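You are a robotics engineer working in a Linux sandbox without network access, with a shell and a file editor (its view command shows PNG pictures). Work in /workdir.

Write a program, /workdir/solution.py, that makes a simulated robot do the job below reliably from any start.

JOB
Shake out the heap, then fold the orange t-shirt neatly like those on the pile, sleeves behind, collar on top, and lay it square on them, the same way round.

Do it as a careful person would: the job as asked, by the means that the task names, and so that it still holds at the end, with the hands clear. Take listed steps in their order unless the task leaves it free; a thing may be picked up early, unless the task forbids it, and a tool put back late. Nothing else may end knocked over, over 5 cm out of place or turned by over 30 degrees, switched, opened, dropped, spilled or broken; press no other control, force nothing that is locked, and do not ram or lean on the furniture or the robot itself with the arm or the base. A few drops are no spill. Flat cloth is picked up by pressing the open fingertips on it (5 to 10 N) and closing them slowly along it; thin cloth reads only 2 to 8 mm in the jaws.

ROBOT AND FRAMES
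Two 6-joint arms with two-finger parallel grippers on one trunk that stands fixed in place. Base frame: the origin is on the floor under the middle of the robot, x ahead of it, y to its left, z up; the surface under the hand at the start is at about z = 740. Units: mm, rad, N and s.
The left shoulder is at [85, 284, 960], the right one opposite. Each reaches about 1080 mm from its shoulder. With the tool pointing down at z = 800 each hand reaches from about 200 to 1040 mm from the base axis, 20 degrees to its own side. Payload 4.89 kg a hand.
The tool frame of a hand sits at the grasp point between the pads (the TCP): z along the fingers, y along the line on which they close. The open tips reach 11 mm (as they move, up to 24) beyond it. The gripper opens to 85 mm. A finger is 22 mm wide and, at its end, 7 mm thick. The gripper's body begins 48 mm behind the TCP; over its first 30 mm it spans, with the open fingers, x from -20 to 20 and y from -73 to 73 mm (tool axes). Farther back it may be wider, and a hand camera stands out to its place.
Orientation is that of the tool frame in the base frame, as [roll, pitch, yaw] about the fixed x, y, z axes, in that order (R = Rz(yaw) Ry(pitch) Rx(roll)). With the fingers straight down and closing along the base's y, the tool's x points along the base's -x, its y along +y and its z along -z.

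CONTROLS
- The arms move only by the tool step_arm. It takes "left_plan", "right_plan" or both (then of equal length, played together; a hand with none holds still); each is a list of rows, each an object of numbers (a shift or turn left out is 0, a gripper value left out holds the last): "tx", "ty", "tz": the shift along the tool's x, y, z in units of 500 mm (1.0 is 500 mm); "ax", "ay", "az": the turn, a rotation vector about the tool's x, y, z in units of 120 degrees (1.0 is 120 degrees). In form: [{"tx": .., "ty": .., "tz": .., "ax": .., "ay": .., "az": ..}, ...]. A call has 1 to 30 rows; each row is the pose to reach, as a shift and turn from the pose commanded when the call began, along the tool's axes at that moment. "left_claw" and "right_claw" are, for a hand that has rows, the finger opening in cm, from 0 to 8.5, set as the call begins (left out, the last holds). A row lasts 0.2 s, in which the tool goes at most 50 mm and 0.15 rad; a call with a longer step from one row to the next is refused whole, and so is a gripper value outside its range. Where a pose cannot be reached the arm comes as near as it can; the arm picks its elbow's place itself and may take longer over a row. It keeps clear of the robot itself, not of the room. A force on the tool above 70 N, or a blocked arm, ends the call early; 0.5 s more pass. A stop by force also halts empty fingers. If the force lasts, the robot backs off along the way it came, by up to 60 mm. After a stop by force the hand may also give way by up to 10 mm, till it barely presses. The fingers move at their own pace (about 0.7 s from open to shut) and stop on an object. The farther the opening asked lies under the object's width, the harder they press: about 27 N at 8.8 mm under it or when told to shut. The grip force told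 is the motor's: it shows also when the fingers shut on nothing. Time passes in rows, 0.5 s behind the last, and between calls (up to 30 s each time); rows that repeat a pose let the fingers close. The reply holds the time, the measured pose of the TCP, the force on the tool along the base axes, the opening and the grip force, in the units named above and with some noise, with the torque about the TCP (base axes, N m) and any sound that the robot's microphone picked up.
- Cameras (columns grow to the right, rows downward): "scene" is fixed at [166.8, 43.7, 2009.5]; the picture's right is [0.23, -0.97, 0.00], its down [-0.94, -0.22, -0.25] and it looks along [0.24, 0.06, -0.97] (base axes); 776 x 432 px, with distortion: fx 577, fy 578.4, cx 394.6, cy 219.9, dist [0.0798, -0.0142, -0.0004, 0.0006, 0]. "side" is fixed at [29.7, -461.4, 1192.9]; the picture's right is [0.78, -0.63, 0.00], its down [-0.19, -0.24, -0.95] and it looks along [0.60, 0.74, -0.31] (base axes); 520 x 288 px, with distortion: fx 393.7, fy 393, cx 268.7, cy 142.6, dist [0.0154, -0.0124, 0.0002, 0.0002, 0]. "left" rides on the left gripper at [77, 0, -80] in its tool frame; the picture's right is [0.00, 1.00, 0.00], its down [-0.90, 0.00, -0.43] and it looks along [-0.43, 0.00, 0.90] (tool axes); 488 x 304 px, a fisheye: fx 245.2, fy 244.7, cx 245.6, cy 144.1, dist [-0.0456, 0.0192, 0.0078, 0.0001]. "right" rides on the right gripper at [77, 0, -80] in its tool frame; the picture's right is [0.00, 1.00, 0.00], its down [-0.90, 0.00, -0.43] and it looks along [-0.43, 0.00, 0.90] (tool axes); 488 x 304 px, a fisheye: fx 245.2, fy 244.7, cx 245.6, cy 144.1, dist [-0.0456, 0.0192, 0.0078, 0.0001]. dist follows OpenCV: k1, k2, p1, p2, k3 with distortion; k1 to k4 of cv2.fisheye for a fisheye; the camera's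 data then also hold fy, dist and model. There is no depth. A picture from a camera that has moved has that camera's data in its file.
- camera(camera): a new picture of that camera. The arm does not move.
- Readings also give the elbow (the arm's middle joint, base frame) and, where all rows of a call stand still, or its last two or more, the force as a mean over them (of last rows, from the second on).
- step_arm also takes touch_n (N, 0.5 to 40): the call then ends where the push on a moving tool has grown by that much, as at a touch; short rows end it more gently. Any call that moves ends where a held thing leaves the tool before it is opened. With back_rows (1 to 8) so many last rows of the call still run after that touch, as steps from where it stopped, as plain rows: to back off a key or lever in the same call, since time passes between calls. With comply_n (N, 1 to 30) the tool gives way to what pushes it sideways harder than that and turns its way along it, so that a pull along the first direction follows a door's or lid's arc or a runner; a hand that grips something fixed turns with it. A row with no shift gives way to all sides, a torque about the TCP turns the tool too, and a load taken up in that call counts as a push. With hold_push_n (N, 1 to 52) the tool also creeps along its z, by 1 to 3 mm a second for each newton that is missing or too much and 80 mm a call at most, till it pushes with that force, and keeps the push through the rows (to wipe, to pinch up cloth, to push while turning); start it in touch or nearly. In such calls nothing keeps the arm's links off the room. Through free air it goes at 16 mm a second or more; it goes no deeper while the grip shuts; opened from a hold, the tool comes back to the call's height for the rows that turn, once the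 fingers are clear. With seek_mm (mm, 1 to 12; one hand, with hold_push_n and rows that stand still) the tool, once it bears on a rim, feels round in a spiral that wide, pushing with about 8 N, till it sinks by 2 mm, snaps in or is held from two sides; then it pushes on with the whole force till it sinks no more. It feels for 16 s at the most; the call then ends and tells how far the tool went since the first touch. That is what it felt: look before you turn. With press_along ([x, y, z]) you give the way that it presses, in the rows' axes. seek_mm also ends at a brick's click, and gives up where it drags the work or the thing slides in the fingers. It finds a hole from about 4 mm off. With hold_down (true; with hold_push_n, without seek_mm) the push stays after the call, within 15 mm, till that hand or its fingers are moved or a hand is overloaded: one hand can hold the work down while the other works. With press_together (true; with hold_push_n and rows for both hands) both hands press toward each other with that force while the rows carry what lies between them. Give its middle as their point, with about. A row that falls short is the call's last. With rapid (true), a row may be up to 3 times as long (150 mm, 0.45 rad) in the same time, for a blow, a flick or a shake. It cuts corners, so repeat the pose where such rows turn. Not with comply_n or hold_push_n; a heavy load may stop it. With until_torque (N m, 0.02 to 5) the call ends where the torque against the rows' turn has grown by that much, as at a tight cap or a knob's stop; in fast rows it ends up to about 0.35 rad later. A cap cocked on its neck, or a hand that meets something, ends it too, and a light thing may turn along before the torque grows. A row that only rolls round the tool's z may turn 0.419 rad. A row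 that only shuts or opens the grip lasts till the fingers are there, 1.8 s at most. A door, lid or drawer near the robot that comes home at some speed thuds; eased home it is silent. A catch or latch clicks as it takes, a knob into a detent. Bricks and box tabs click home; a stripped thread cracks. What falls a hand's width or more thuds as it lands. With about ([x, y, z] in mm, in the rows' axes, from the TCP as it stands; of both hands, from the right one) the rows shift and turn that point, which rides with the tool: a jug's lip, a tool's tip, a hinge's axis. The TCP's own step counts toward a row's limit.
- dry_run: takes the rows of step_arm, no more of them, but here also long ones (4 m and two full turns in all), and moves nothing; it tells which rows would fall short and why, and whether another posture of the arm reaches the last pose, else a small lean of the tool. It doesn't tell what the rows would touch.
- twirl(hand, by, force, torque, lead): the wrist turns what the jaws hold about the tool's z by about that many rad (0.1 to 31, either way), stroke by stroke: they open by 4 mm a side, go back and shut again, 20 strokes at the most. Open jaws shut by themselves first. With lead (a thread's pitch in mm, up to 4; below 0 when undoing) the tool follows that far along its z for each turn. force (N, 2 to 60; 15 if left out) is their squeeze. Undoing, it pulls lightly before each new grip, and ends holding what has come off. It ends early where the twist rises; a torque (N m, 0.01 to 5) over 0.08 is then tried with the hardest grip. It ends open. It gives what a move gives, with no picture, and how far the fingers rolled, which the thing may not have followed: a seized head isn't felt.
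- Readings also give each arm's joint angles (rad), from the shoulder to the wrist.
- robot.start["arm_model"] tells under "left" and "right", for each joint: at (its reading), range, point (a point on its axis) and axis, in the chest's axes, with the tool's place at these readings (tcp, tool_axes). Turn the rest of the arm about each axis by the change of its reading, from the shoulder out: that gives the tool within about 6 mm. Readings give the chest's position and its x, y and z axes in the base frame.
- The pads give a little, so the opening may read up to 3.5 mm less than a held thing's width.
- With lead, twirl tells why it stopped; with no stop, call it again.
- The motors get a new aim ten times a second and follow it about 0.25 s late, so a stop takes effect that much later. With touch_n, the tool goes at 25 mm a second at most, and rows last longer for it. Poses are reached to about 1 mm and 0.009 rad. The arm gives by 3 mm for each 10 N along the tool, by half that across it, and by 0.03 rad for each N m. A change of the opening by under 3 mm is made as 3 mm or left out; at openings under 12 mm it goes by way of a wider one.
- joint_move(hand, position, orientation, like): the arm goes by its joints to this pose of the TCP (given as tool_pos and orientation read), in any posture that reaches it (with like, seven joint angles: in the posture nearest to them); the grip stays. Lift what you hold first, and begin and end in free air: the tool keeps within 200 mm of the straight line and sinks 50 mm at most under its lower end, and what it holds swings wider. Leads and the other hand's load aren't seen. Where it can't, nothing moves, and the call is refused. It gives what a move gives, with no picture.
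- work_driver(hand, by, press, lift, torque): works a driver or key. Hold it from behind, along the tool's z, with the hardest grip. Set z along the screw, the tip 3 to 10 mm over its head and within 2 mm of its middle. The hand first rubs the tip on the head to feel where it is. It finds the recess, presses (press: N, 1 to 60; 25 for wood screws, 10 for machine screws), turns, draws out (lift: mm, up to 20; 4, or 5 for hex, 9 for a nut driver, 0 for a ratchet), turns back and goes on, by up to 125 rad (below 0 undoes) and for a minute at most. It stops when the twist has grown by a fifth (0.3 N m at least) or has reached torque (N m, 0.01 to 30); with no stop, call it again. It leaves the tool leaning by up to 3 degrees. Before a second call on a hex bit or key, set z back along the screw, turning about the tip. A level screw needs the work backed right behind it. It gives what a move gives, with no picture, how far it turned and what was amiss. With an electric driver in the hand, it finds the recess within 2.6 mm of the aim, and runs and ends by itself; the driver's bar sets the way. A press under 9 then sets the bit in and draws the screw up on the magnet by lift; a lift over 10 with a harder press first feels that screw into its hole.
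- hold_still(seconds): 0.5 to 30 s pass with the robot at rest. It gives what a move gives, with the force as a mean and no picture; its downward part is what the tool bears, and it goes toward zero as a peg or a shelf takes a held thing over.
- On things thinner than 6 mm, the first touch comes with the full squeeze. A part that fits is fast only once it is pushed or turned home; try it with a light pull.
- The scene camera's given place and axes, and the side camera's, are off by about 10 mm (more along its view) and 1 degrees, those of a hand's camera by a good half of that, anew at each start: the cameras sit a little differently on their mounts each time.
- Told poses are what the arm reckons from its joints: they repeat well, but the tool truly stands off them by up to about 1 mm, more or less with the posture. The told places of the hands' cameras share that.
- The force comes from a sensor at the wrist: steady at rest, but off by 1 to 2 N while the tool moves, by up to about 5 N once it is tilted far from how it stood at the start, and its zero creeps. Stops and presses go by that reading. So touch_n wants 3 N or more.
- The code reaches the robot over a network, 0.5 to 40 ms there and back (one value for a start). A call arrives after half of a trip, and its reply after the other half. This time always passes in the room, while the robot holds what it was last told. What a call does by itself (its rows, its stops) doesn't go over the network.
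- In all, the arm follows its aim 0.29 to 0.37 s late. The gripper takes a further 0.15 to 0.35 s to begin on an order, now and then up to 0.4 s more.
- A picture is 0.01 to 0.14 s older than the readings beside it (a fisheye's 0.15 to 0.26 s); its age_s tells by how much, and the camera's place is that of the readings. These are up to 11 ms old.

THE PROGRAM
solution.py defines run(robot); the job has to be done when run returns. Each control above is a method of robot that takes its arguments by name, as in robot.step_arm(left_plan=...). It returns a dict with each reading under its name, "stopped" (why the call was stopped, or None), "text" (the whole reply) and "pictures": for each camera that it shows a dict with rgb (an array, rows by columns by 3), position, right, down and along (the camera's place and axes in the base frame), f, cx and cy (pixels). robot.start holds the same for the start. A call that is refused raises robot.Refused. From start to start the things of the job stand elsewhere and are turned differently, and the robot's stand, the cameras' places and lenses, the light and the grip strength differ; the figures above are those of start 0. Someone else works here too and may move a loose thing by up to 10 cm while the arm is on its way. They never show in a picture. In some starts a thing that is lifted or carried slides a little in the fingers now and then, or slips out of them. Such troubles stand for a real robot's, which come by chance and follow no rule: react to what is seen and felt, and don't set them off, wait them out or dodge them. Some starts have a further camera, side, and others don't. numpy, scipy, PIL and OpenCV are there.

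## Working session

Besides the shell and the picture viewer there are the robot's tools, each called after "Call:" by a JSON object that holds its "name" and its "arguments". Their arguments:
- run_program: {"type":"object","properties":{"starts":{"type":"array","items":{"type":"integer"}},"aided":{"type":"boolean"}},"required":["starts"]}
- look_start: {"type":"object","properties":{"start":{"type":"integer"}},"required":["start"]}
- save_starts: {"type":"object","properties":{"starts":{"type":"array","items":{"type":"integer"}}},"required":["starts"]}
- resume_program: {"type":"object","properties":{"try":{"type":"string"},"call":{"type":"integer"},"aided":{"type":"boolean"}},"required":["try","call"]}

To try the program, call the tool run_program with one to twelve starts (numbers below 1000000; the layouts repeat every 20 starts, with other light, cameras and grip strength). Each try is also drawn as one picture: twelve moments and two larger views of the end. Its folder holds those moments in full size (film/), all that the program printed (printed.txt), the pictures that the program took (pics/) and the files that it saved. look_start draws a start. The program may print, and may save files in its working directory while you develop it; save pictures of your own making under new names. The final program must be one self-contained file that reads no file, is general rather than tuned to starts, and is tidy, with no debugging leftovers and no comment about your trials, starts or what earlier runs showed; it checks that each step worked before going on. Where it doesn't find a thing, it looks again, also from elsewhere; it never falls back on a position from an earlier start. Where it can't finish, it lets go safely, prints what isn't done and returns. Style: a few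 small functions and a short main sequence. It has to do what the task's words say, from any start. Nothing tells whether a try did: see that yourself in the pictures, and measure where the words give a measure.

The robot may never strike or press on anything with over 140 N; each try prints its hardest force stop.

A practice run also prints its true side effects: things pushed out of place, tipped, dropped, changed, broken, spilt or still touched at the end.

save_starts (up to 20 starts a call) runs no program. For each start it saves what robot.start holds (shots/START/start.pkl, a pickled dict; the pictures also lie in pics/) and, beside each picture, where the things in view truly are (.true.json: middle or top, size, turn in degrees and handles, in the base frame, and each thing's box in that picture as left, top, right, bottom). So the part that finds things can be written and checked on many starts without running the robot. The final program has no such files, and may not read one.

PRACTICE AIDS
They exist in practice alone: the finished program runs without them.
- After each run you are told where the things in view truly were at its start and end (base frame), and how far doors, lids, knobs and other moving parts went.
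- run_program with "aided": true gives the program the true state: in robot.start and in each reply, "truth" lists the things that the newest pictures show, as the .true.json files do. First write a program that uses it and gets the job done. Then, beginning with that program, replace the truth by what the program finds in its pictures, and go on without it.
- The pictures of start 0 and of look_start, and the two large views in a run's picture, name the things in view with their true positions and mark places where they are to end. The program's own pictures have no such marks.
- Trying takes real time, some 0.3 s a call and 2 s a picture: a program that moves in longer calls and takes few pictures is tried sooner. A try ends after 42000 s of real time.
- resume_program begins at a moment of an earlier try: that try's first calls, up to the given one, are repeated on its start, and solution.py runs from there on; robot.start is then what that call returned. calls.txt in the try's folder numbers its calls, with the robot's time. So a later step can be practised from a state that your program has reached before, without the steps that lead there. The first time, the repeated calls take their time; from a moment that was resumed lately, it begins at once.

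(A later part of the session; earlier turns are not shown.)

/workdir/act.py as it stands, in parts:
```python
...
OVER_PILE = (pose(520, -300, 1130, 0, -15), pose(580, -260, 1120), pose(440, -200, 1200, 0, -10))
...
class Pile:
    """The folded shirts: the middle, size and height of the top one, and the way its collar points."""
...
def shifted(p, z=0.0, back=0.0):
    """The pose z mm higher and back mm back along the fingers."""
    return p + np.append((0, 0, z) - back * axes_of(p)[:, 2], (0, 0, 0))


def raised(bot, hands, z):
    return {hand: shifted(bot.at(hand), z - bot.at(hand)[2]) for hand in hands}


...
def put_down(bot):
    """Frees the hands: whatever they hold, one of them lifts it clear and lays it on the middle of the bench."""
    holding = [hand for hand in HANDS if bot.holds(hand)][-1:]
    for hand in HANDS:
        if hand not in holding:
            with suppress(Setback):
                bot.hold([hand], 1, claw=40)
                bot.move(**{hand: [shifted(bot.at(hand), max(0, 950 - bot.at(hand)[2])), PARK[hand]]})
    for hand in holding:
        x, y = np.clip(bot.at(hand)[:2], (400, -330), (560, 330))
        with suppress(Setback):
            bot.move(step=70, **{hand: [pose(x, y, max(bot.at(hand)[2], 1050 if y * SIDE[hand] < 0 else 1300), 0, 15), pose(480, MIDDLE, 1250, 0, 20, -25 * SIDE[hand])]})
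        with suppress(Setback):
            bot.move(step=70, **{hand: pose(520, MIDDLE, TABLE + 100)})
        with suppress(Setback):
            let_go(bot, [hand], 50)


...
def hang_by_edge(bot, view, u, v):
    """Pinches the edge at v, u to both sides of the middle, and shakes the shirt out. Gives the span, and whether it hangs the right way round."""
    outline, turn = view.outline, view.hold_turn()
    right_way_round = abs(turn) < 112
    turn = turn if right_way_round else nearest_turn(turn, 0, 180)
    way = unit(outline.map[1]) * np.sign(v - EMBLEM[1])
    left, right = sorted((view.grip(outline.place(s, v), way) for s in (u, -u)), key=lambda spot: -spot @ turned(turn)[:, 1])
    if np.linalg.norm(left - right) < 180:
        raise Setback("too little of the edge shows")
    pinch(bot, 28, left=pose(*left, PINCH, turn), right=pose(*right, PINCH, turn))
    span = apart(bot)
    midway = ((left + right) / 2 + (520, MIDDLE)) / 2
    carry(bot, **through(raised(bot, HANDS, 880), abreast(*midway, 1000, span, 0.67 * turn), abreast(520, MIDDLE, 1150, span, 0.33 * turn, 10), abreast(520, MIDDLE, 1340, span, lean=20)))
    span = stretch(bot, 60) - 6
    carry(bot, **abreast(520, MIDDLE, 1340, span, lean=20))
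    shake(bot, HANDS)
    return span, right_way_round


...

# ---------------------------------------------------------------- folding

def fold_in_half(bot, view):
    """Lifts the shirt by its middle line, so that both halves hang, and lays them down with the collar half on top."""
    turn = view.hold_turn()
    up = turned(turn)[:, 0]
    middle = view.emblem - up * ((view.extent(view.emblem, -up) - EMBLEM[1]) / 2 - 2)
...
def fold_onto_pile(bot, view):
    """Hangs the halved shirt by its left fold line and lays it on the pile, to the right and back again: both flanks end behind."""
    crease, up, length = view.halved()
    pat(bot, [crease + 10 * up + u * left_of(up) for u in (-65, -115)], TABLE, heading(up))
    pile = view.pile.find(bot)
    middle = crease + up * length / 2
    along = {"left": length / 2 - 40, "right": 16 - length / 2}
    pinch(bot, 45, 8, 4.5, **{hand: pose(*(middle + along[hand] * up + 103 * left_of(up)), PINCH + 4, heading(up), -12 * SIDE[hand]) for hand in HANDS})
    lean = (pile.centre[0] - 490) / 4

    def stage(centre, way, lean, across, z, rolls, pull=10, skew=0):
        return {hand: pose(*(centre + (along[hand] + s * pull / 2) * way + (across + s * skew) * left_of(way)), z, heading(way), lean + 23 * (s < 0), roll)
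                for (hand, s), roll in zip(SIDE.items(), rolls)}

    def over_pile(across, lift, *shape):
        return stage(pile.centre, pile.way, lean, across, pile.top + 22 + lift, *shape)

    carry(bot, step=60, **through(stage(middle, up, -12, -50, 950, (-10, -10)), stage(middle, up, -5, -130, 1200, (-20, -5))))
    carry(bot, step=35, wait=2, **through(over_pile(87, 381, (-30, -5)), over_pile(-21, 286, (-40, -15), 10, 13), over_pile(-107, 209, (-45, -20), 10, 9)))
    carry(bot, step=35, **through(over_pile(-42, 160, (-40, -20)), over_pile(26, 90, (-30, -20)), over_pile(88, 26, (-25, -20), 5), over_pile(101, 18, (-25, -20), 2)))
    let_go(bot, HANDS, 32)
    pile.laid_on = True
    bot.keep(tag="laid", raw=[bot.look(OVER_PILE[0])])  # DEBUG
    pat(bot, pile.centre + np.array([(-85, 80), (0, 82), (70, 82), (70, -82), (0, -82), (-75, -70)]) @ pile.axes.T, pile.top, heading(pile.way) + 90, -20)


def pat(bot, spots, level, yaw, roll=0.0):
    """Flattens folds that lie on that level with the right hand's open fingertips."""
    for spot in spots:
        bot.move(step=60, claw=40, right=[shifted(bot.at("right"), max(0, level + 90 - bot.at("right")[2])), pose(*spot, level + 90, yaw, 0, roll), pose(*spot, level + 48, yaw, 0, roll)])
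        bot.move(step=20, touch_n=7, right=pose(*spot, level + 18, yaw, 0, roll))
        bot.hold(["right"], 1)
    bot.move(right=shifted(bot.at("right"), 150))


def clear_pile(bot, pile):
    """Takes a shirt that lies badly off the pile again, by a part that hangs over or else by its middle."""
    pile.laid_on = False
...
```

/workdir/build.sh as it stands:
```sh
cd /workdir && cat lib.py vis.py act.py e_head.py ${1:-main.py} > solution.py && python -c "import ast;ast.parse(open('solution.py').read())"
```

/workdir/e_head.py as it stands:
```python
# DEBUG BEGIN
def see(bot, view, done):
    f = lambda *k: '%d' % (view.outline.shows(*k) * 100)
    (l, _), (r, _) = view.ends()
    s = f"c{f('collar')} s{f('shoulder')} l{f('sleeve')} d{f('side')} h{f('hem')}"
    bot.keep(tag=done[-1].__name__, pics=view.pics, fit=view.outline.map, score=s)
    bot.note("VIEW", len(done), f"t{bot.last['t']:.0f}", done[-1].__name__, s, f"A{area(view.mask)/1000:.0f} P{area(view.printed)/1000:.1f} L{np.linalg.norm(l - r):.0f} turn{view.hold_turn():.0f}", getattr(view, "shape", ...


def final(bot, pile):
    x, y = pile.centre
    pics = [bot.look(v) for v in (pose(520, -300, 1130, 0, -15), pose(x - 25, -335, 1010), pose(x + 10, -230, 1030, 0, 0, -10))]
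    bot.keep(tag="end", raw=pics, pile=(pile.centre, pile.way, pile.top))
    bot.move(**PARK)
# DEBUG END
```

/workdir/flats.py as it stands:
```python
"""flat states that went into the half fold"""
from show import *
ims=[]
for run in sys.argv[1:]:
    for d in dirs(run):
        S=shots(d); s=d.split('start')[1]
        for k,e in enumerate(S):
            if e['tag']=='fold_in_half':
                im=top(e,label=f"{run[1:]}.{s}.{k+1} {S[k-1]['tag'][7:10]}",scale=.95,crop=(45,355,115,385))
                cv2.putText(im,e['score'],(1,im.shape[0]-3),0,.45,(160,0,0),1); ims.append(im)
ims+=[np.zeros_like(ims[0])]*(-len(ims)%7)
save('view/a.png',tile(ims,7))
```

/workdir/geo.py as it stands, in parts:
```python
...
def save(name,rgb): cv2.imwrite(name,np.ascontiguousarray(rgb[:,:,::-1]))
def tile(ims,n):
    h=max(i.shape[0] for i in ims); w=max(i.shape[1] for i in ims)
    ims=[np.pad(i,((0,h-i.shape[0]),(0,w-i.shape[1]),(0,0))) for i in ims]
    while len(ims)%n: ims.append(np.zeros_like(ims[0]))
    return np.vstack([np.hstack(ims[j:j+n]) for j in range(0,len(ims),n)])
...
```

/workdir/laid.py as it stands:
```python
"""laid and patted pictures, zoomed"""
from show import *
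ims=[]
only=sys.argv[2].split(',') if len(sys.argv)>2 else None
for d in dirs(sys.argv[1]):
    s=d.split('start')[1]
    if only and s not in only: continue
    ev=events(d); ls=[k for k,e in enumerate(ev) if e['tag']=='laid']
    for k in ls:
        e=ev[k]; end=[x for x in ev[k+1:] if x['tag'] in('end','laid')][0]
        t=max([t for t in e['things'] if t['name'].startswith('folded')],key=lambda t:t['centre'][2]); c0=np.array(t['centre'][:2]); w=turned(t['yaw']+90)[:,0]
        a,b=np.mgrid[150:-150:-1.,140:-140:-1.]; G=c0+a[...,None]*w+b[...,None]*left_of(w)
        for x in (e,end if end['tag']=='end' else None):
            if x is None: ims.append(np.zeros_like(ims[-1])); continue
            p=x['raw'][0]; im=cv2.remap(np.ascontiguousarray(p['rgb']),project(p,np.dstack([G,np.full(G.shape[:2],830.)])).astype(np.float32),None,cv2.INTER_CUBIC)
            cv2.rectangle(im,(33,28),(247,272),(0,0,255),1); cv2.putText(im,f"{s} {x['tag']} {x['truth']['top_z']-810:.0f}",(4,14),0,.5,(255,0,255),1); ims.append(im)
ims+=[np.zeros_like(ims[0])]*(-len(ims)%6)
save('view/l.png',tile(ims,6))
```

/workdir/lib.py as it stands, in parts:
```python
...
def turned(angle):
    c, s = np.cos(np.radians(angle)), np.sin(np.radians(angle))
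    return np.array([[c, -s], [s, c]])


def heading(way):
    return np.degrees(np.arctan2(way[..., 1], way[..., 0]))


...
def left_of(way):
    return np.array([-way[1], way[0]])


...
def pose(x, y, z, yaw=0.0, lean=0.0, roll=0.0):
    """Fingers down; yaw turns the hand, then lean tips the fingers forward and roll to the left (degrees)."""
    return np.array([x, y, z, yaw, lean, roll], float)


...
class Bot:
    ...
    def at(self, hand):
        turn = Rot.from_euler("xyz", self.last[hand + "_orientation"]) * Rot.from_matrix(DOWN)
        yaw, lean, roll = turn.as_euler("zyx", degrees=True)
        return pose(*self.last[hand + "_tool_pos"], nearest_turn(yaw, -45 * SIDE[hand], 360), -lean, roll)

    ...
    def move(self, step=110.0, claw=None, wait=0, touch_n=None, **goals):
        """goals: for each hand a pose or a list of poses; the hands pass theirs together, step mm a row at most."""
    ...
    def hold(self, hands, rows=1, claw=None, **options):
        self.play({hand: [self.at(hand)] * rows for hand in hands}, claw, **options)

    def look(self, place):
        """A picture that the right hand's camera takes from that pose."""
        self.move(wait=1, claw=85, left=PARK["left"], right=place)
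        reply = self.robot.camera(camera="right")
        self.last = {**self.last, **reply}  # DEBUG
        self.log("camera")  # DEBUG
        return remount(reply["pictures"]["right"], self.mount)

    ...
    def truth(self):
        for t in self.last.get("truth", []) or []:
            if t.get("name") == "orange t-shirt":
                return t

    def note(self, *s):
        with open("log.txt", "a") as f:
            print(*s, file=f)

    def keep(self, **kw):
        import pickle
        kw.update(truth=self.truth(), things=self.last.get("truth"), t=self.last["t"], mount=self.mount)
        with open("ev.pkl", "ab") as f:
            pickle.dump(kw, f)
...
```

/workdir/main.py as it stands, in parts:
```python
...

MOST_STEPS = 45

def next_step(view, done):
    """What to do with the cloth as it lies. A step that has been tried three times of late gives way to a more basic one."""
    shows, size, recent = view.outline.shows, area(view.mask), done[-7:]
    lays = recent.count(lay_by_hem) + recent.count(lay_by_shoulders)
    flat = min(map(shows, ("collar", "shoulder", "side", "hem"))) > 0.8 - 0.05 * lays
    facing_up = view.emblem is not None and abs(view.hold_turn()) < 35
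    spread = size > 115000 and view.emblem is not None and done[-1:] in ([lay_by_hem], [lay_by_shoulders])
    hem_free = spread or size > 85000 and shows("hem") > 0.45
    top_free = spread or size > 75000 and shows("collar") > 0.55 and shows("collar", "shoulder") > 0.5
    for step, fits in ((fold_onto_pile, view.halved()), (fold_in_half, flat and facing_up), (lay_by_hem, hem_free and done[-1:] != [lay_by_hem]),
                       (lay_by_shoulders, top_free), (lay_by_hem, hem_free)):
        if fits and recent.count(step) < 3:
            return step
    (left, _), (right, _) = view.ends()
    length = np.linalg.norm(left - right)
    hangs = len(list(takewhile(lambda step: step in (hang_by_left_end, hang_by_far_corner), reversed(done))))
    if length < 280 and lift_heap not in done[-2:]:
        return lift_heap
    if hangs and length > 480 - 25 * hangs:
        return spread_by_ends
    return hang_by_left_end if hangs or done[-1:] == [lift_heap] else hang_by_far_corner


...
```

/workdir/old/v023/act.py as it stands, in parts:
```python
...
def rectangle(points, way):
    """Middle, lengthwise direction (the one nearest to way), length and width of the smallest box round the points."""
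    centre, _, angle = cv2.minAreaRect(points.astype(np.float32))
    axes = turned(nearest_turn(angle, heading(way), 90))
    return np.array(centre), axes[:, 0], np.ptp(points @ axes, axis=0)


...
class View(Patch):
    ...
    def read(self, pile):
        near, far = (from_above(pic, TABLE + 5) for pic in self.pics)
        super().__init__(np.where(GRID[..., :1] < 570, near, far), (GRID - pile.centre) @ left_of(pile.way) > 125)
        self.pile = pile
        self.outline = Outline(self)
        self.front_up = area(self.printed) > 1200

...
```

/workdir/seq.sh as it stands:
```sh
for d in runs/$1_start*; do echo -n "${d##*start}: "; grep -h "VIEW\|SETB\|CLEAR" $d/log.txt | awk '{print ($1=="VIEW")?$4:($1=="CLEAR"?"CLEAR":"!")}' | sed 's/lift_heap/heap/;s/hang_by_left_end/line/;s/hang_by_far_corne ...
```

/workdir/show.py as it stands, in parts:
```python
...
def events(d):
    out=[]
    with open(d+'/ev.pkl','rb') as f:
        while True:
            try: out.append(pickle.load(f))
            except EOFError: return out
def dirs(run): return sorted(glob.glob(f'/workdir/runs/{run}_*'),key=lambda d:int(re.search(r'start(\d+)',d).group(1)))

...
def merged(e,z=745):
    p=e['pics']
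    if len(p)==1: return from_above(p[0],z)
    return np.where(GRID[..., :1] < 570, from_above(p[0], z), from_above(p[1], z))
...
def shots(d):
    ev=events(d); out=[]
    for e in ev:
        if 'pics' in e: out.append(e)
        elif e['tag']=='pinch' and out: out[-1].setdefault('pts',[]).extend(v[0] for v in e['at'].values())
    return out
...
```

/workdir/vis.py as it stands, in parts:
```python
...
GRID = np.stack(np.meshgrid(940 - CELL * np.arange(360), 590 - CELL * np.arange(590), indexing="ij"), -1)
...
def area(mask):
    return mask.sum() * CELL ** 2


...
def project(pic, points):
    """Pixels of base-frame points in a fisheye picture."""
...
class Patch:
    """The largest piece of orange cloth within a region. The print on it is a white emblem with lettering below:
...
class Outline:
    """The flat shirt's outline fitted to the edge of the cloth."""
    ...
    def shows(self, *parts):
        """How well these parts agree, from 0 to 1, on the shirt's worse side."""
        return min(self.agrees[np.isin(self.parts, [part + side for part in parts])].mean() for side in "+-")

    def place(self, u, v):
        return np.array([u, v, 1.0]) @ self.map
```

View /workdir/view/a.png

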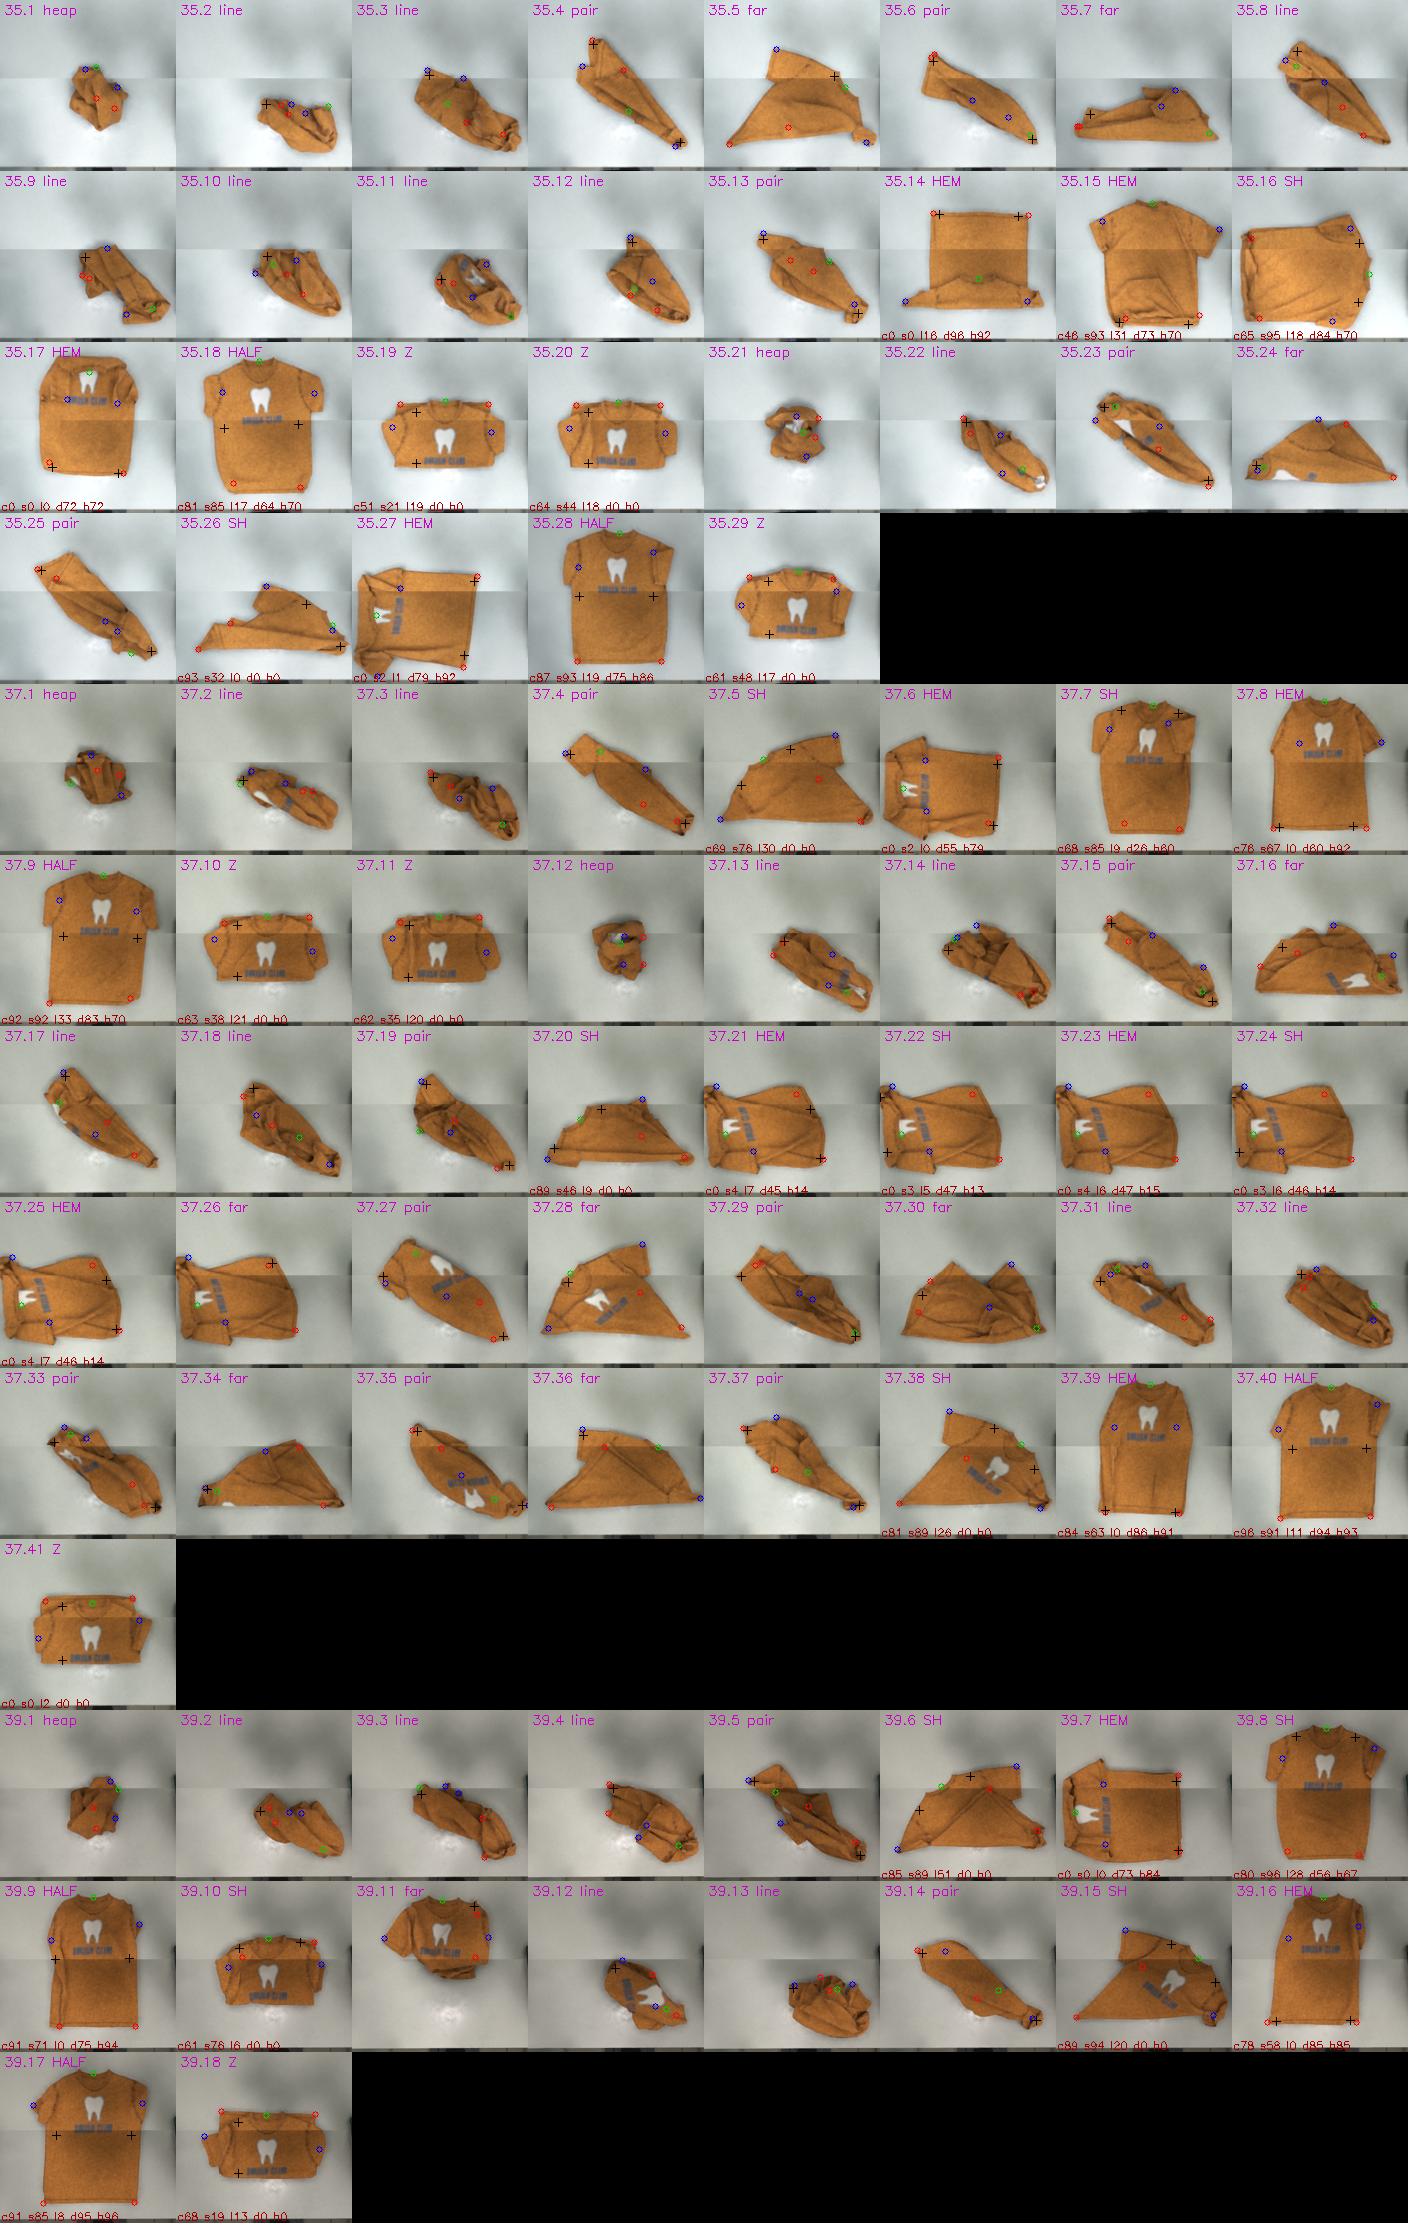

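```bash
cd /workdir; cat r_z.py; grep -n "" runs/027_start20/calls.txt | sed -n '138,152p' | cut -c1-150; grep "CAL\|PILE" runs/027_start20/log.txt
cat > t_top.py <<'EOF'
from show import *
for run in sys.argv[1:]:
    for d in dirs(run):
        S=shots(d); s=d.split('start')[1]
        for k,e in enumerate(S):
            if e['tag'] in('hang_by_far_corner','hang_by_left_end','spread_by_ends') or S[k-1]['tag']=='spread_by_ends':
                p=Patch(merged(e),GRID[...,1]>-215)
                if area(p.mask)<75000: continue
                o=Outline(p); t=e['truth']; en=np.linalg.norm(o.place(0,13)-t['neck'][:2])
                c,cs=o.shows('collar'),o.shows('collar','shoulder')
                if cs>.33 and not(c>.55 and cs>.5 and en<25): print(run,s,k+1,S[k-1]['tag'],e['tag'],int(area(p.mask)/1000),f"c{c:.2f} cs{cs:.2f} neck {en:.0f}")
EOF
python t_top.py 026 027 028
```

```text
# ---------------------------------------------------------------- the job

MOST_STEPS = 22


def next_step(view, done):
    """What to do with the cloth as it lies. A step that has been tried three times of late gives way to a more basic one."""
    shows, size, recent = view.outline.shows, area(view.mask), done[-7:]
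    lays = recent.count(lay_by_hem) + recent.count(lay_by_shoulders)
    flat = min(shows("collar"), shows("side"), shows("hem")) > 0.8 - 0.06 * lays
    facing_up = view.emblem is not None and abs(view.hold_turn()) < 35
    hem_free = size > 85000 and shows("hem") > 0.45
    top_free = size > 75000 and shows("collar") > 0.45 and shows("collar", "shoulder") > 0.4
    for step, fits in ((fold_onto_pile, view.halved()), (fold_in_half, flat and facing_up), (lay_by_hem, hem_free and done[-1:] != [lay_by_hem]),
                       (lay_by_shoulders, top_free), (lay_by_hem, hem_free)):
        if fits and recent.count(step) < 3:
            return step
    (left, _), (right, _) = view.ends()
    length = np.linalg.norm(left - right)
    hangs = len(list(takewhile(lambda step: step in (hang_by_left_end, hang_by_far_corner), reversed(done))))
    if length < 280 and lift_heap not in done[-2:]:
        return lift_heap
    if hangs and length > 480 - 25 * hangs:
        return spread_by_ends
    return hang_by_left_end if hangs or done[-1:] == [lift_heap] else hang_by_far_corner



def run(robot):
    bot = Bot(robot)
    bot.mount = np.array([-0.29643,1.01171,6.65107,-0.00101,0.00158,-0.0071])
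    pile = Pile(806.).find(bot)
    view = view_bench(bot, pile)
    crease, up, length = view.halved()
    pat(bot, [crease + 10 * up + u * left_of(up) for u in (-60, -120, -100)], TABLE, heading(up))
    view = view_bench(bot, pile)
    done = [next_step(view, [])]
    see(bot, view, done)
    fold_onto_pile(bot, view)
    bot.note("OK", lies_neatly(bot, pile))
    final(bot, pile)
138:138 219.4 s step_arm
139:139 219.4 s camera
140:140 222.4 s step_arm
141:141 223.9 s step_arm
142:142 224.7 s step_arm
143:143 226.2 s step_arm
144:144 227.5 s step_arm
145:145 228.3 s step_arm
146:146 229.8 s step_arm
147:147 231.2 s step_arm
148:148 232.1 s step_arm
149:149 233.7 s step_arm
150:150 235.1 s step_arm
151:151 235.9 s step_arm
152:152 237.4 s step_arm
PILE [ 468. -336.] -1.6 [227. 203.] 806
CAL 7 [3.48597, 0.36768, 0.2255, 0.00072, -0.00423, 0.00749] [ 454. -326.  804.]
PILE [ 469. -337.] -2.0 [228. 203.] 804
PILE [ 469. -333.] -2.3 [228. 204.] 804
026 5 9 fold_in_half hang_by_far_corner 87 c0.58 cs0.36 neck 22
026 13 7 lay_by_shoulders hang_by_far_corner 125 c0.42 cs0.53 neck 70
026 14 10 fold_in_half hang_by_far_corner 85 c0.55 cs0.43 neck 17
026 14 17 lay_by_hem hang_by_far_corner 145 c0.19 cs0.64 neck 29
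026 16 13 hang_by_far_corner spread_by_ends 77 c0.42 cs0.38 neck 201
026 18 5 spread_by_ends lay_by_shoulders 103 c0.55 cs0.65 neck 17
027 25 6 spread_by_ends hang_by_far_corner 78 c0.00 cs0.36 neck 1
027 26 16 spread_by_ends hang_by_far_corner 98 c0.01 cs0.39 neck 2
027 27 6 hang_by_far_corner spread_by_ends 81 c0.62 cs0.40 neck 197
028 35 5 spread_by_ends hang_by_far_corner 101 c0.23 cs0.48 neck 31
028 37 16 spread_by_ends hang_by_far_corner 99 c0.02 cs0.34 neck 68
028 37 28 spread_by_ends hang_by_far_corner 109 c0.33 cs0.67 neck 14
028 37 34 spread_by_ends hang_by_far_corner 79 c0.50 cs0.35 neck 282
028 37 36 spread_by_ends hang_by_far_corner 102 c0.51 cs0.66 neck 10
```

```bash
cd /workdir && python - <<'EOF'
def sub(s,old,new):
    assert s.count(old)==1,old
    return s.replace(old,new)
m=open('main.py').read()
m=sub(m,'''size > 75000 and shows("collar") > 0.55 and shows("collar", "shoulder") > 0.5''','''size > 75000 and shows("collar", "shoulder") > 0.45''')
m=sub(m,"MOST_STEPS = 45","MOST_STEPS = 70")
open('main.py','w').write(m)
a=open('act.py').read()
a=sub(a,"np.linalg.norm(left - right) < 180","np.linalg.norm(left - right) < 210")
open('act.py','w').write(a)
EOF
mkdir -p old/v028 && cp lib.py vis.py act.py e_head.py main.py old/v028/
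cat > r_head.py <<'EOF'
def setup(robot):
    bot = Bot(robot)
    bot.mount = np.array([3.48597, 0.36768, 0.2255, 0.00072, -0.00423, 0.00749])
    pile = Pile(804.); pile.centre = np.array([469., -333]); pile.axes = turned(-2.3); pile.way = pile.axes[:, 0]; pile.size = np.array([228, 204])
    return bot, pile

def shot(bot, name):
    bot.keep(tag=name, raw=[bot.look(OVER_PILE[0])]); t = bot.truth(); bot.note("SHOT", name, t["top_z"] - 810, t["corners"])

def stroke(bot, pile, a, b, force=4, claw=40, yaw=90):
    A, B = (pile.centre + pile.axes @ np.array(p, float) for p in (a, b)); yaw = heading(pile.way) + yaw
    bot.move(step=60, claw=claw, right=[shifted(bot.at("right"), max(0, pile.top + 90 - bot.at("right")[2])), pose(*A, pile.top + 90, yaw, 0, -20), pose(*A, pile.top + 56, yaw, 0, -20)])
    bot.move(step=20, touch_n=force, right=pose(*A, pile.top + 18, yaw, 0, -20))
    bot.move(step=8, right=pose(*B, bot.at("right")[2], yaw, 0, -20))
    with suppress(Setback):
        bot.move(right=shifted(bot.at("right"), 60))

def iron(bot, pile, path, z, claw=40, yaw=90):
    P = [pile.centre + pile.axes @ np.array(p, float) for p in path]; yaw = heading(pile.way) + yaw
    bot.move(step=60, claw=claw, right=[shifted(bot.at("right"), max(0, pile.top + 90 - bot.at("right")[2])), pose(*P[0], pile.top + 90, yaw, 0, -20), pose(*P[0], z, yaw, 0, -20)])
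    bot.move(step=15, right=[pose(*p, z, yaw, 0, -20) for p in P[1:]])
    with suppress(Setback):
        bot.move(right=shifted(bot.at("right"), 60))

def pats(bot, pile, spots):
    pat(bot, pile.centre + np.array(spots) @ pile.axes.T, pile.top, heading(pile.way) + 90, -20)
EOF
cat > r_1.py <<'EOF'
def run(robot):
    bot, pile = setup(robot)
    shot(bot, "laid")
    pats(bot, pile, [(-75, -70)]); shot(bot, "pat")
    pats(bot, pile, [(-85, -55), (-80, -85)]); shot(bot, "pat2")
    stroke(bot, pile, (-60, -55), (-66, -70)); shot(bot, "stroke")
    iron(bot, pile, [(-60, 0), (-90, -110)], 857); shot(bot, "iron")
EOF
cat r_head.py r_1.py > r.py; sh build.sh r.py
cat > xp.py <<'EOF'
from show import *
ims=[]
for run in sys.argv[1:]:
  for d in dirs(run):
    for x in events(d):
        if 'raw' not in x: continue
        t=max([t for t in x['things'] if t['name'].startswith('folded')],key=lambda t:t['centre'][2]); c0=np.array(t['centre'][:2]); w=turned(t['yaw']+90)[:,0]
        a,b=np.mgrid[150:-150:-1.,140:-140:-1.]; G=c0+a[...,None]*w+b[...,None]*left_of(w)
        p=x['raw'][0]; im=cv2.remap(np.ascontiguousarray(p['rgb']),project(p,np.dstack([G,np.full(G.shape[:2],830.)])).astype(np.float32),None,cv2.INTER_CUBIC)
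        cv2.rectangle(im,(33,28),(247,272),(0,0,255),1); cv2.putText(im,f"{run} {x['tag']} {x['truth']['top_z']-810:.0f}",(4,14),0,.5,(255,0,255),1); ims.append(im)
        print(run,x['tag'],x['truth']['top_z']-810,((np.array(x['truth']['corners'])[:,:2]-c0)@np.array([w,left_of(w)]).T).round().astype(int).tolist(),t['centre'])
ims+=[np.zeros_like(ims[0])]*(-len(ims)%5)
save('view/l.png',tile(ims,5))
EOF
```

```text
(no output)
```

Call:
{"name": "resume_program", "arguments": {"try": "027_start20", "call": 139, "aided": true}}

```text
start 20: the program ran to its end; ended at 257 s after 28 calls; force stops 0; side effects: none; picture: runs/029_start20/film.png
truly, at the start (base frame, mm): orange t-shirt middle [488.0, 82.0, 772.0], its own corners (two of the hem, then the upper outer ends) [[424.0, 73.0, 741.0], [499.0, 83.0, 741.0], [592.0, 22.0, 741.0], [459.0, 3.0, 741.0]], the middle of its top edge [565.0, -9.0, 743.0], 18% lying open; folded orange t-shirt middle [469.0, -333.0, 800.0], turned -92.0 degrees; folded orange t-shirt middle [471.0, -340.0, 779.0], turned -90.0 degrees; folded orange t-shirt middle [476.0, -336.0, 758.0], turned -93.0 degrees; shirt board middle [473.0, -337.0, 744.0], turned -92.0 degrees
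truly, at the end (base frame, mm): orange t-shirt middle [460.0, -348.0, 823.0], its own corners (two of the hem, then the upper outer ends) [[578.0, -296.0, 812.0], [578.0, -354.0, 813.0], [497.0, -292.0, 811.0], [463.0, -367.0, 825.0]], the middle of its top edge [574.0, -349.0, 828.0], 26% lying open; folded orange t-shirt middle [469.0, -333.0, 800.0], turned -92.0 degrees; folded orange t-shirt middle [471.0, -340.0, 779.0], turned -90.0 degrees; folded orange t-shirt middle [476.0, -336.0, 758.0], turned -93.0 degrees; shirt board middle [473.0, -337.0, 744.0], turned -92.0 degrees
```

```bash
cd /workdir && python xp.py 029; grep -v "^  *C" runs/029_start20/log.txt | sed 's/ | l \[[^|]*|/ |/; s/stopped in row.*asked; the/T/' | cut -c1-130
```

```text
029 laid 51.0 [[-91, -79], [122, -87], [122, 102], [-121, 98]] [469.0, -333.0, 800.0]
029 pat 44.0 [[-89, -84], [121, -89], [119, 102], [-121, 98]] [469.0, -333.0, 800.0]
029 pat2 36.0 [[-115, -66], [121, -90], [119, 100], [-121, 97]] [469.0, -333.0, 800.0]
029 stroke 35.0 [[-118, -78], [121, -93], [118, 91], [-121, 89]] [469.0, -333.0, 800.0]
029 iron 39.0 [[-130, 66], [-110, -103], [120, -100], [109, 85]] [469.0, -333.0, 800.0]
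[   0.7s t=220.5] step 2 85 {'rapid': True}  | r [521, -300, 1130, 0, -15, 0] F[-0.3, 0.0, 0.3] w85.2
[   1.3s t=220.5] camera  | r [521, -300, 1130, 0, -15, 0] F[-0.3, 0.0, 0.3] w85.2
SHOT laid 51.0 [[375.0, -409.0, 837.0], [588.0, -424.0, 818.0], [594.0, -235.0, 817.0], [351.0, -231.0, 826.0]]
[   9.5s t=223.4] step 8 40 {'rapid': True}  | r [392, -400, 853, 88, 0, -20] F[-0.8, 0.2, 0.2] w40.4
[  27.4s t=224.8] step 2 None {'touch_n': 7} T  | r [392, -401, 842, 87, 0, -20] F[-1.5, 0.3, 3.1] w40.4
[  36.6s t=225.7] step 1 None {}  | r [392, -400, 843, 87, 0, -20] F[-1.2, -0.8, 2.9] w40.4
[  46.7s t=226.7] step 2 None {'rapid': True}  | r [392, -401, 991, 88, 0, -20] F[-0.4, 0.4, -0.8] w40.4
[  51.1s t=228.7] step 7 85 {'rapid': True}  | r [519, -299, 1131, 0, -15, 0] F[-0.1, -0.2, 0.2] w85.2
[  51.6s t=228.7] camera  | r [519, -299, 1131, 0, -15, 0] F[-0.1, -0.2, 0.2] w85.2
SHOT pat 44.0 [[377.0, -414.0, 832.0], [587.0, -426.0, 818.0], [591.0, -235.0, 811.0], [351.0, -231.0, 827.0]]
[  57.9s t=231.6] step 8 40 {'rapid': True}  | r [383, -385, 852, 88, 0, -20] F[-1.0, 0.0, 1.1] w40.0
[  76.2s t=232.9] step 2 None {'touch_n': 7} T  | r [384, -386, 845, 88, 0, -20] F[-0.6, 1.0, 4.2] w40.4
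[  87.6s t=233.8] step 1 None {}  | r [383, -385, 845, 88, 0, -20] F[-0.6, 0.4, 3.1] w40.4
[ 102.0s t=235.0] step 3 40 {'rapid': True}  | r [385, -415, 851, 88, 0, -20] F[-0.5, 0.6, -0.1] w40.0
[ 119.0s t=236.5] step 2 None {'touch_n': 7} T  | r [386, -415, 839, 88, 0, -20] F[-1.7, 0.0, 2.5] w40.0
[ 128.3s t=237.3] step 1 None {}  | r [386, -415, 839, 88, 0, -20] F[-1.7, 0.1, 2.7] w40.0
[ 138.3s t=238.3] step 2 None {'rapid': True}  | r [386, -415, 988, 88, 0, -20] F[-0.3, 0.0, -0.6] w40.0
[ 140.6s t=240.4] step 7 85 {'rapid': True}  | r [520, -300, 1130, 0, -15, 0] F[-0.1, -0.3, 0.4] w85.2
[ 141.2s t=240.4] camera  | r [520, -300, 1130, 0, -15, 0] F[-0.1, -0.3, 0.4] w85.2
SHOT pat2 36.0 [[352.0, -395.0, 836.0], [587.0, -427.0, 818.0], [591.0, -237.0, 815.0], [351.0, -232.0, 827.0]]
[ 146.7s t=243.6] step 8 40 {'rapid': True}  | r [406, -383, 860, 87, 0, -20] F[-0.2, 0.2, -0.2] w40.0
[ 165.8s t=245.1] step 2 None {'touch_n': 4} T  | r [408, -384, 848, 87, 0, -20] F[-1.5, 0.2, 2.6] w40.4
[ 184.0s t=246.3] step 3 None {'rapid': True}  | r [400, -400, 848, 88, 0, -20] F[0.1, 1.3, 0.6] w40.4
[ 193.4s t=247.2] step 1 None {'rapid': True}  | r [400, -400, 907, 88, 0, -20] F[-0.5, 0.3, -0.7] w40.0
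[ 196.5s t=249.2] step 7 85 {'rapid': True}  | r [519, -299, 1130, 0, -15, 0] F[0.1, -0.1, 0.3] w85.2
[ 197.1s t=249.2] camera  | r [519, -299, 1130, 0, -15, 0] F[0.1, -0.1, 0.3] w85.2
SHOT stroke 35.0 [[348.0, -407.0, 826.0], [587.0, -430.0, 816.0], [590.0, -246.0, 823.0], [351.0, -240.0, 833.0]]
[ 202.0s t=252.3] step 8 40 {'rapid': True}  | r [409, -330, 857, 88, 0, -20] F[-0.4, 0.2, -0.1] w40.4
[ 227.2s t=254.5] step 8 None {'rapid': True}  | r [375, -440, 856, 88, 0, -20] F[-0.5, 0.6, -0.6] w40.4
[ 235.6s t=255.3] step 1 None {'rapid': True}  | r [375, -439, 916, 88, 0, -20] F[0.1, 0.3, -0.8] w40.4
[ 240.3s t=257.4] step 7 85 {'rapid': True}  | r [522, -301, 1130, 0, -15, 0] F[-0.2, -0.3, 0.4] w84.8
[ 240.8s t=257.4] camera  | r [522, -301, 1130, 0, -15, 0] F[-0.2, -0.3, 0.4] w84.8
SHOT iron 39.0 [[341.0, -262.0, 826.0], [355.0, -432.0, 824.0], [585.0, -437.0, 810.0], [581.0, -252.0, 823.0]]
```

View /workdir/view/l.png

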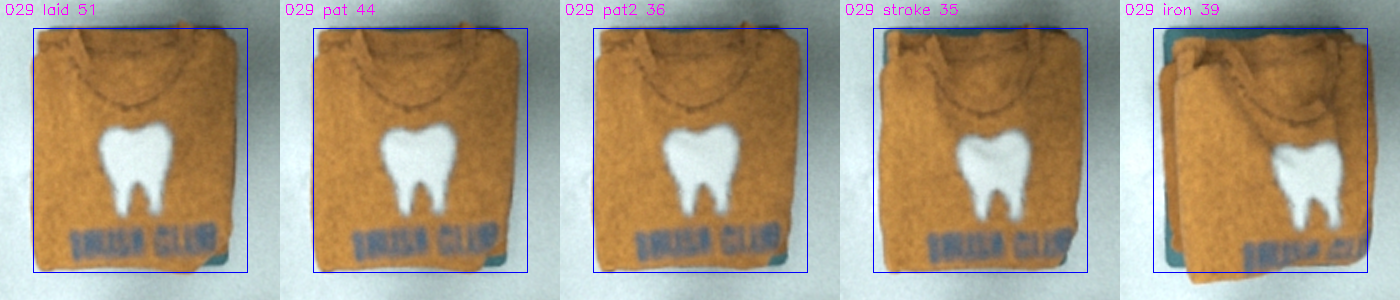

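```bash
cd /workdir && python - <<'EOF'
def sub(s,old,new):
    assert s.count(old)==1,old
    return s.replace(old,new)
a=open('act.py').read()
a=sub(a,'''    for spot in spots:
        bot.move(step=60, claw=40, right=[shifted(bot.at("right"), max(0, level + 90 - bot.at("right")[2])), pose(*spot, level + 90, yaw, 0, roll), pose(*spot, level + 48, yaw, 0, roll)])
        bot.move(step=20, touch_n=7, right=pose(*spot, level + 18, yaw, 0, roll))
        bot.hold(["right"], 1)
    bot.move(right=shifted(bot.at("right"), 150))
''','''    for spot in spots:
        above, near, below = (pose(*spot, level + z, yaw, 0, roll) for z in (90, 48, 18))
        with suppress(Setback):
            bot.move(step=60, claw=40, right=[at_least(bot.at("right"), level + 90), above, near])
            bot.move(step=20, touch_n=7, right=below)
            bot.hold(["right"])
    with suppress(Setback):
        bot.move(right=shifted(bot.at("right"), 150))
''')
a=sub(a,'''def raised(bot, hands, z):
    return {hand: shifted(bot.at(hand), z - bot.at(hand)[2]) for hand in hands}
''','''def at_least(p, z):
    return shifted(p, max(0, z - p[2]))


def raised(bot, hands, z):
    return {hand: at_least(bot.at(hand), z) for hand in hands}
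''')
a=sub(a,"shifted(bot.at(hand), max(0, 950 - bot.at(hand)[2]))","at_least(bot.at(hand), 950)")
a=sub(a,'''np.array([(-85, 80), (0, 82), (70, 82), (70, -82), (0, -82), (-75, -70)]) @ pile.axes.T''','''BULGES @ pile.axes.T''')
a=sub(a,'''# ---------------------------------------------------------------- folding
''','''# ---------------------------------------------------------------- folding

# Where the folded shirt is thickest, in the pile's axes: along both side folds, and most where the right one crosses the crease.
BULGES = np.array([(-85, 80), (0, 82), (70, 82), (70, -82), (0, -82), (-15, -30), (-75, -70), (-85, -50), (-80, -85), (-90, -68)])

''')
open('act.py','w').write(a)
EOF
cat > r_1.py <<'EOF'
def run(robot):
    bot, pile = setup(robot)
    pats(bot, pile, BULGES[:6]); shot(bot, "six")
    pats(bot, pile, BULGES[6:9]); shot(bot, "nine")
    pats(bot, pile, BULGES[9:]); shot(bot, "ten")
    pats(bot, pile, [(-45, -60), (-90, -25)]); shot(bot, "twelve")
EOF
cat r_head.py r_1.py > r.py; sh build.sh r.py
```

```text
(no output)
```

Call:
{"name": "resume_program", "arguments": {"try": "027_start20", "call": 139, "aided": true}}

```text
start 20: the program ran to its end; ended at 281 s after 48 calls; force stops 0; side effects: none; picture: runs/030_start20/film.png
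truly, at the start (base frame, mm): orange t-shirt middle [488.0, 82.0, 772.0], its own corners (two of the hem, then the upper outer ends) [[424.0, 73.0, 741.0], [499.0, 83.0, 741.0], [592.0, 22.0, 741.0], [459.0, 3.0, 741.0]], the middle of its top edge [565.0, -9.0, 743.0], 18% lying open; folded orange t-shirt middle [469.0, -333.0, 800.0], turned -92.0 degrees; folded orange t-shirt middle [471.0, -340.0, 779.0], turned -90.0 degrees; folded orange t-shirt middle [476.0, -336.0, 758.0], turned -93.0 degrees; shirt board middle [473.0, -337.0, 744.0], turned -92.0 degrees
truly, at the end (base frame, mm): orange t-shirt middle [467.0, -330.0, 822.0], its own corners (two of the hem, then the upper outer ends) [[583.0, -294.0, 811.0], [582.0, -353.0, 812.0], [496.0, -293.0, 811.0], [465.0, -358.0, 825.0]], the middle of its top edge [583.0, -332.0, 818.0], 28% lying open; folded orange t-shirt middle [469.0, -333.0, 800.0], turned -92.0 degrees; folded orange t-shirt middle [471.0, -340.0, 779.0], turned -90.0 degrees; folded orange t-shirt middle [476.0, -336.0, 758.0], turned -93.0 degrees; shirt board middle [473.0, -337.0, 744.0], turned -92.0 degrees
```

```bash
cd /workdir && ls && cat build.sh && wc -l lib.py vis.py act.py e_head.py main.py && python xp.py 030
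```

```text
act.py
both.sh
build.sh
dry.py
e_head.py
edges.py
ends.py
endv.py
flats.py
geo.py
kin.py
laid.py
lg.sh
lib.py
main.py
old
pics
r.py
r_1.py
r_head.py
r_z.py
raw.py
rep.sh
runs
seq.sh
sheet.py
shots
show.py
solution.py
start0
stereo.py
t_cal.py
t_diag.py
t_dry.py
t_dry2.py
t_fit.py
t_fit2.py
t_fit3.py
t_lays.py
t_pairs.py
t_pile.py
t_reach.py
t_side.py
t_tags.py
t_top.py
t_view.py
view
vis.py
xp.py
cd /workdir && cat lib.py vis.py act.py e_head.py ${1:-main.py} > solution.py && python -c "import ast;ast.parse(open('solution.py').read())"
  155 lib.py
  176 vis.py
  412 act.py
   15 e_head.py
   64 main.py
  822 total
030 six 50.0 [[-121, 100], [-92, -79], [123, -86], [122, 101]] [469.0, -333.0, 800.0]
030 nine 35.0 [[-122, 99], [-88, -92], [108, -103], [121, 99]] [469.0, -333.0, 800.0]
030 ten 37.0 [[-122, 99], [-88, -92], [108, -103], [121, 99]] [469.0, -333.0, 800.0]
030 twelve 36.0 [[-122, 99], [-90, -92], [123, -87], [121, 99]] [469.0, -333.0, 800.0]
```

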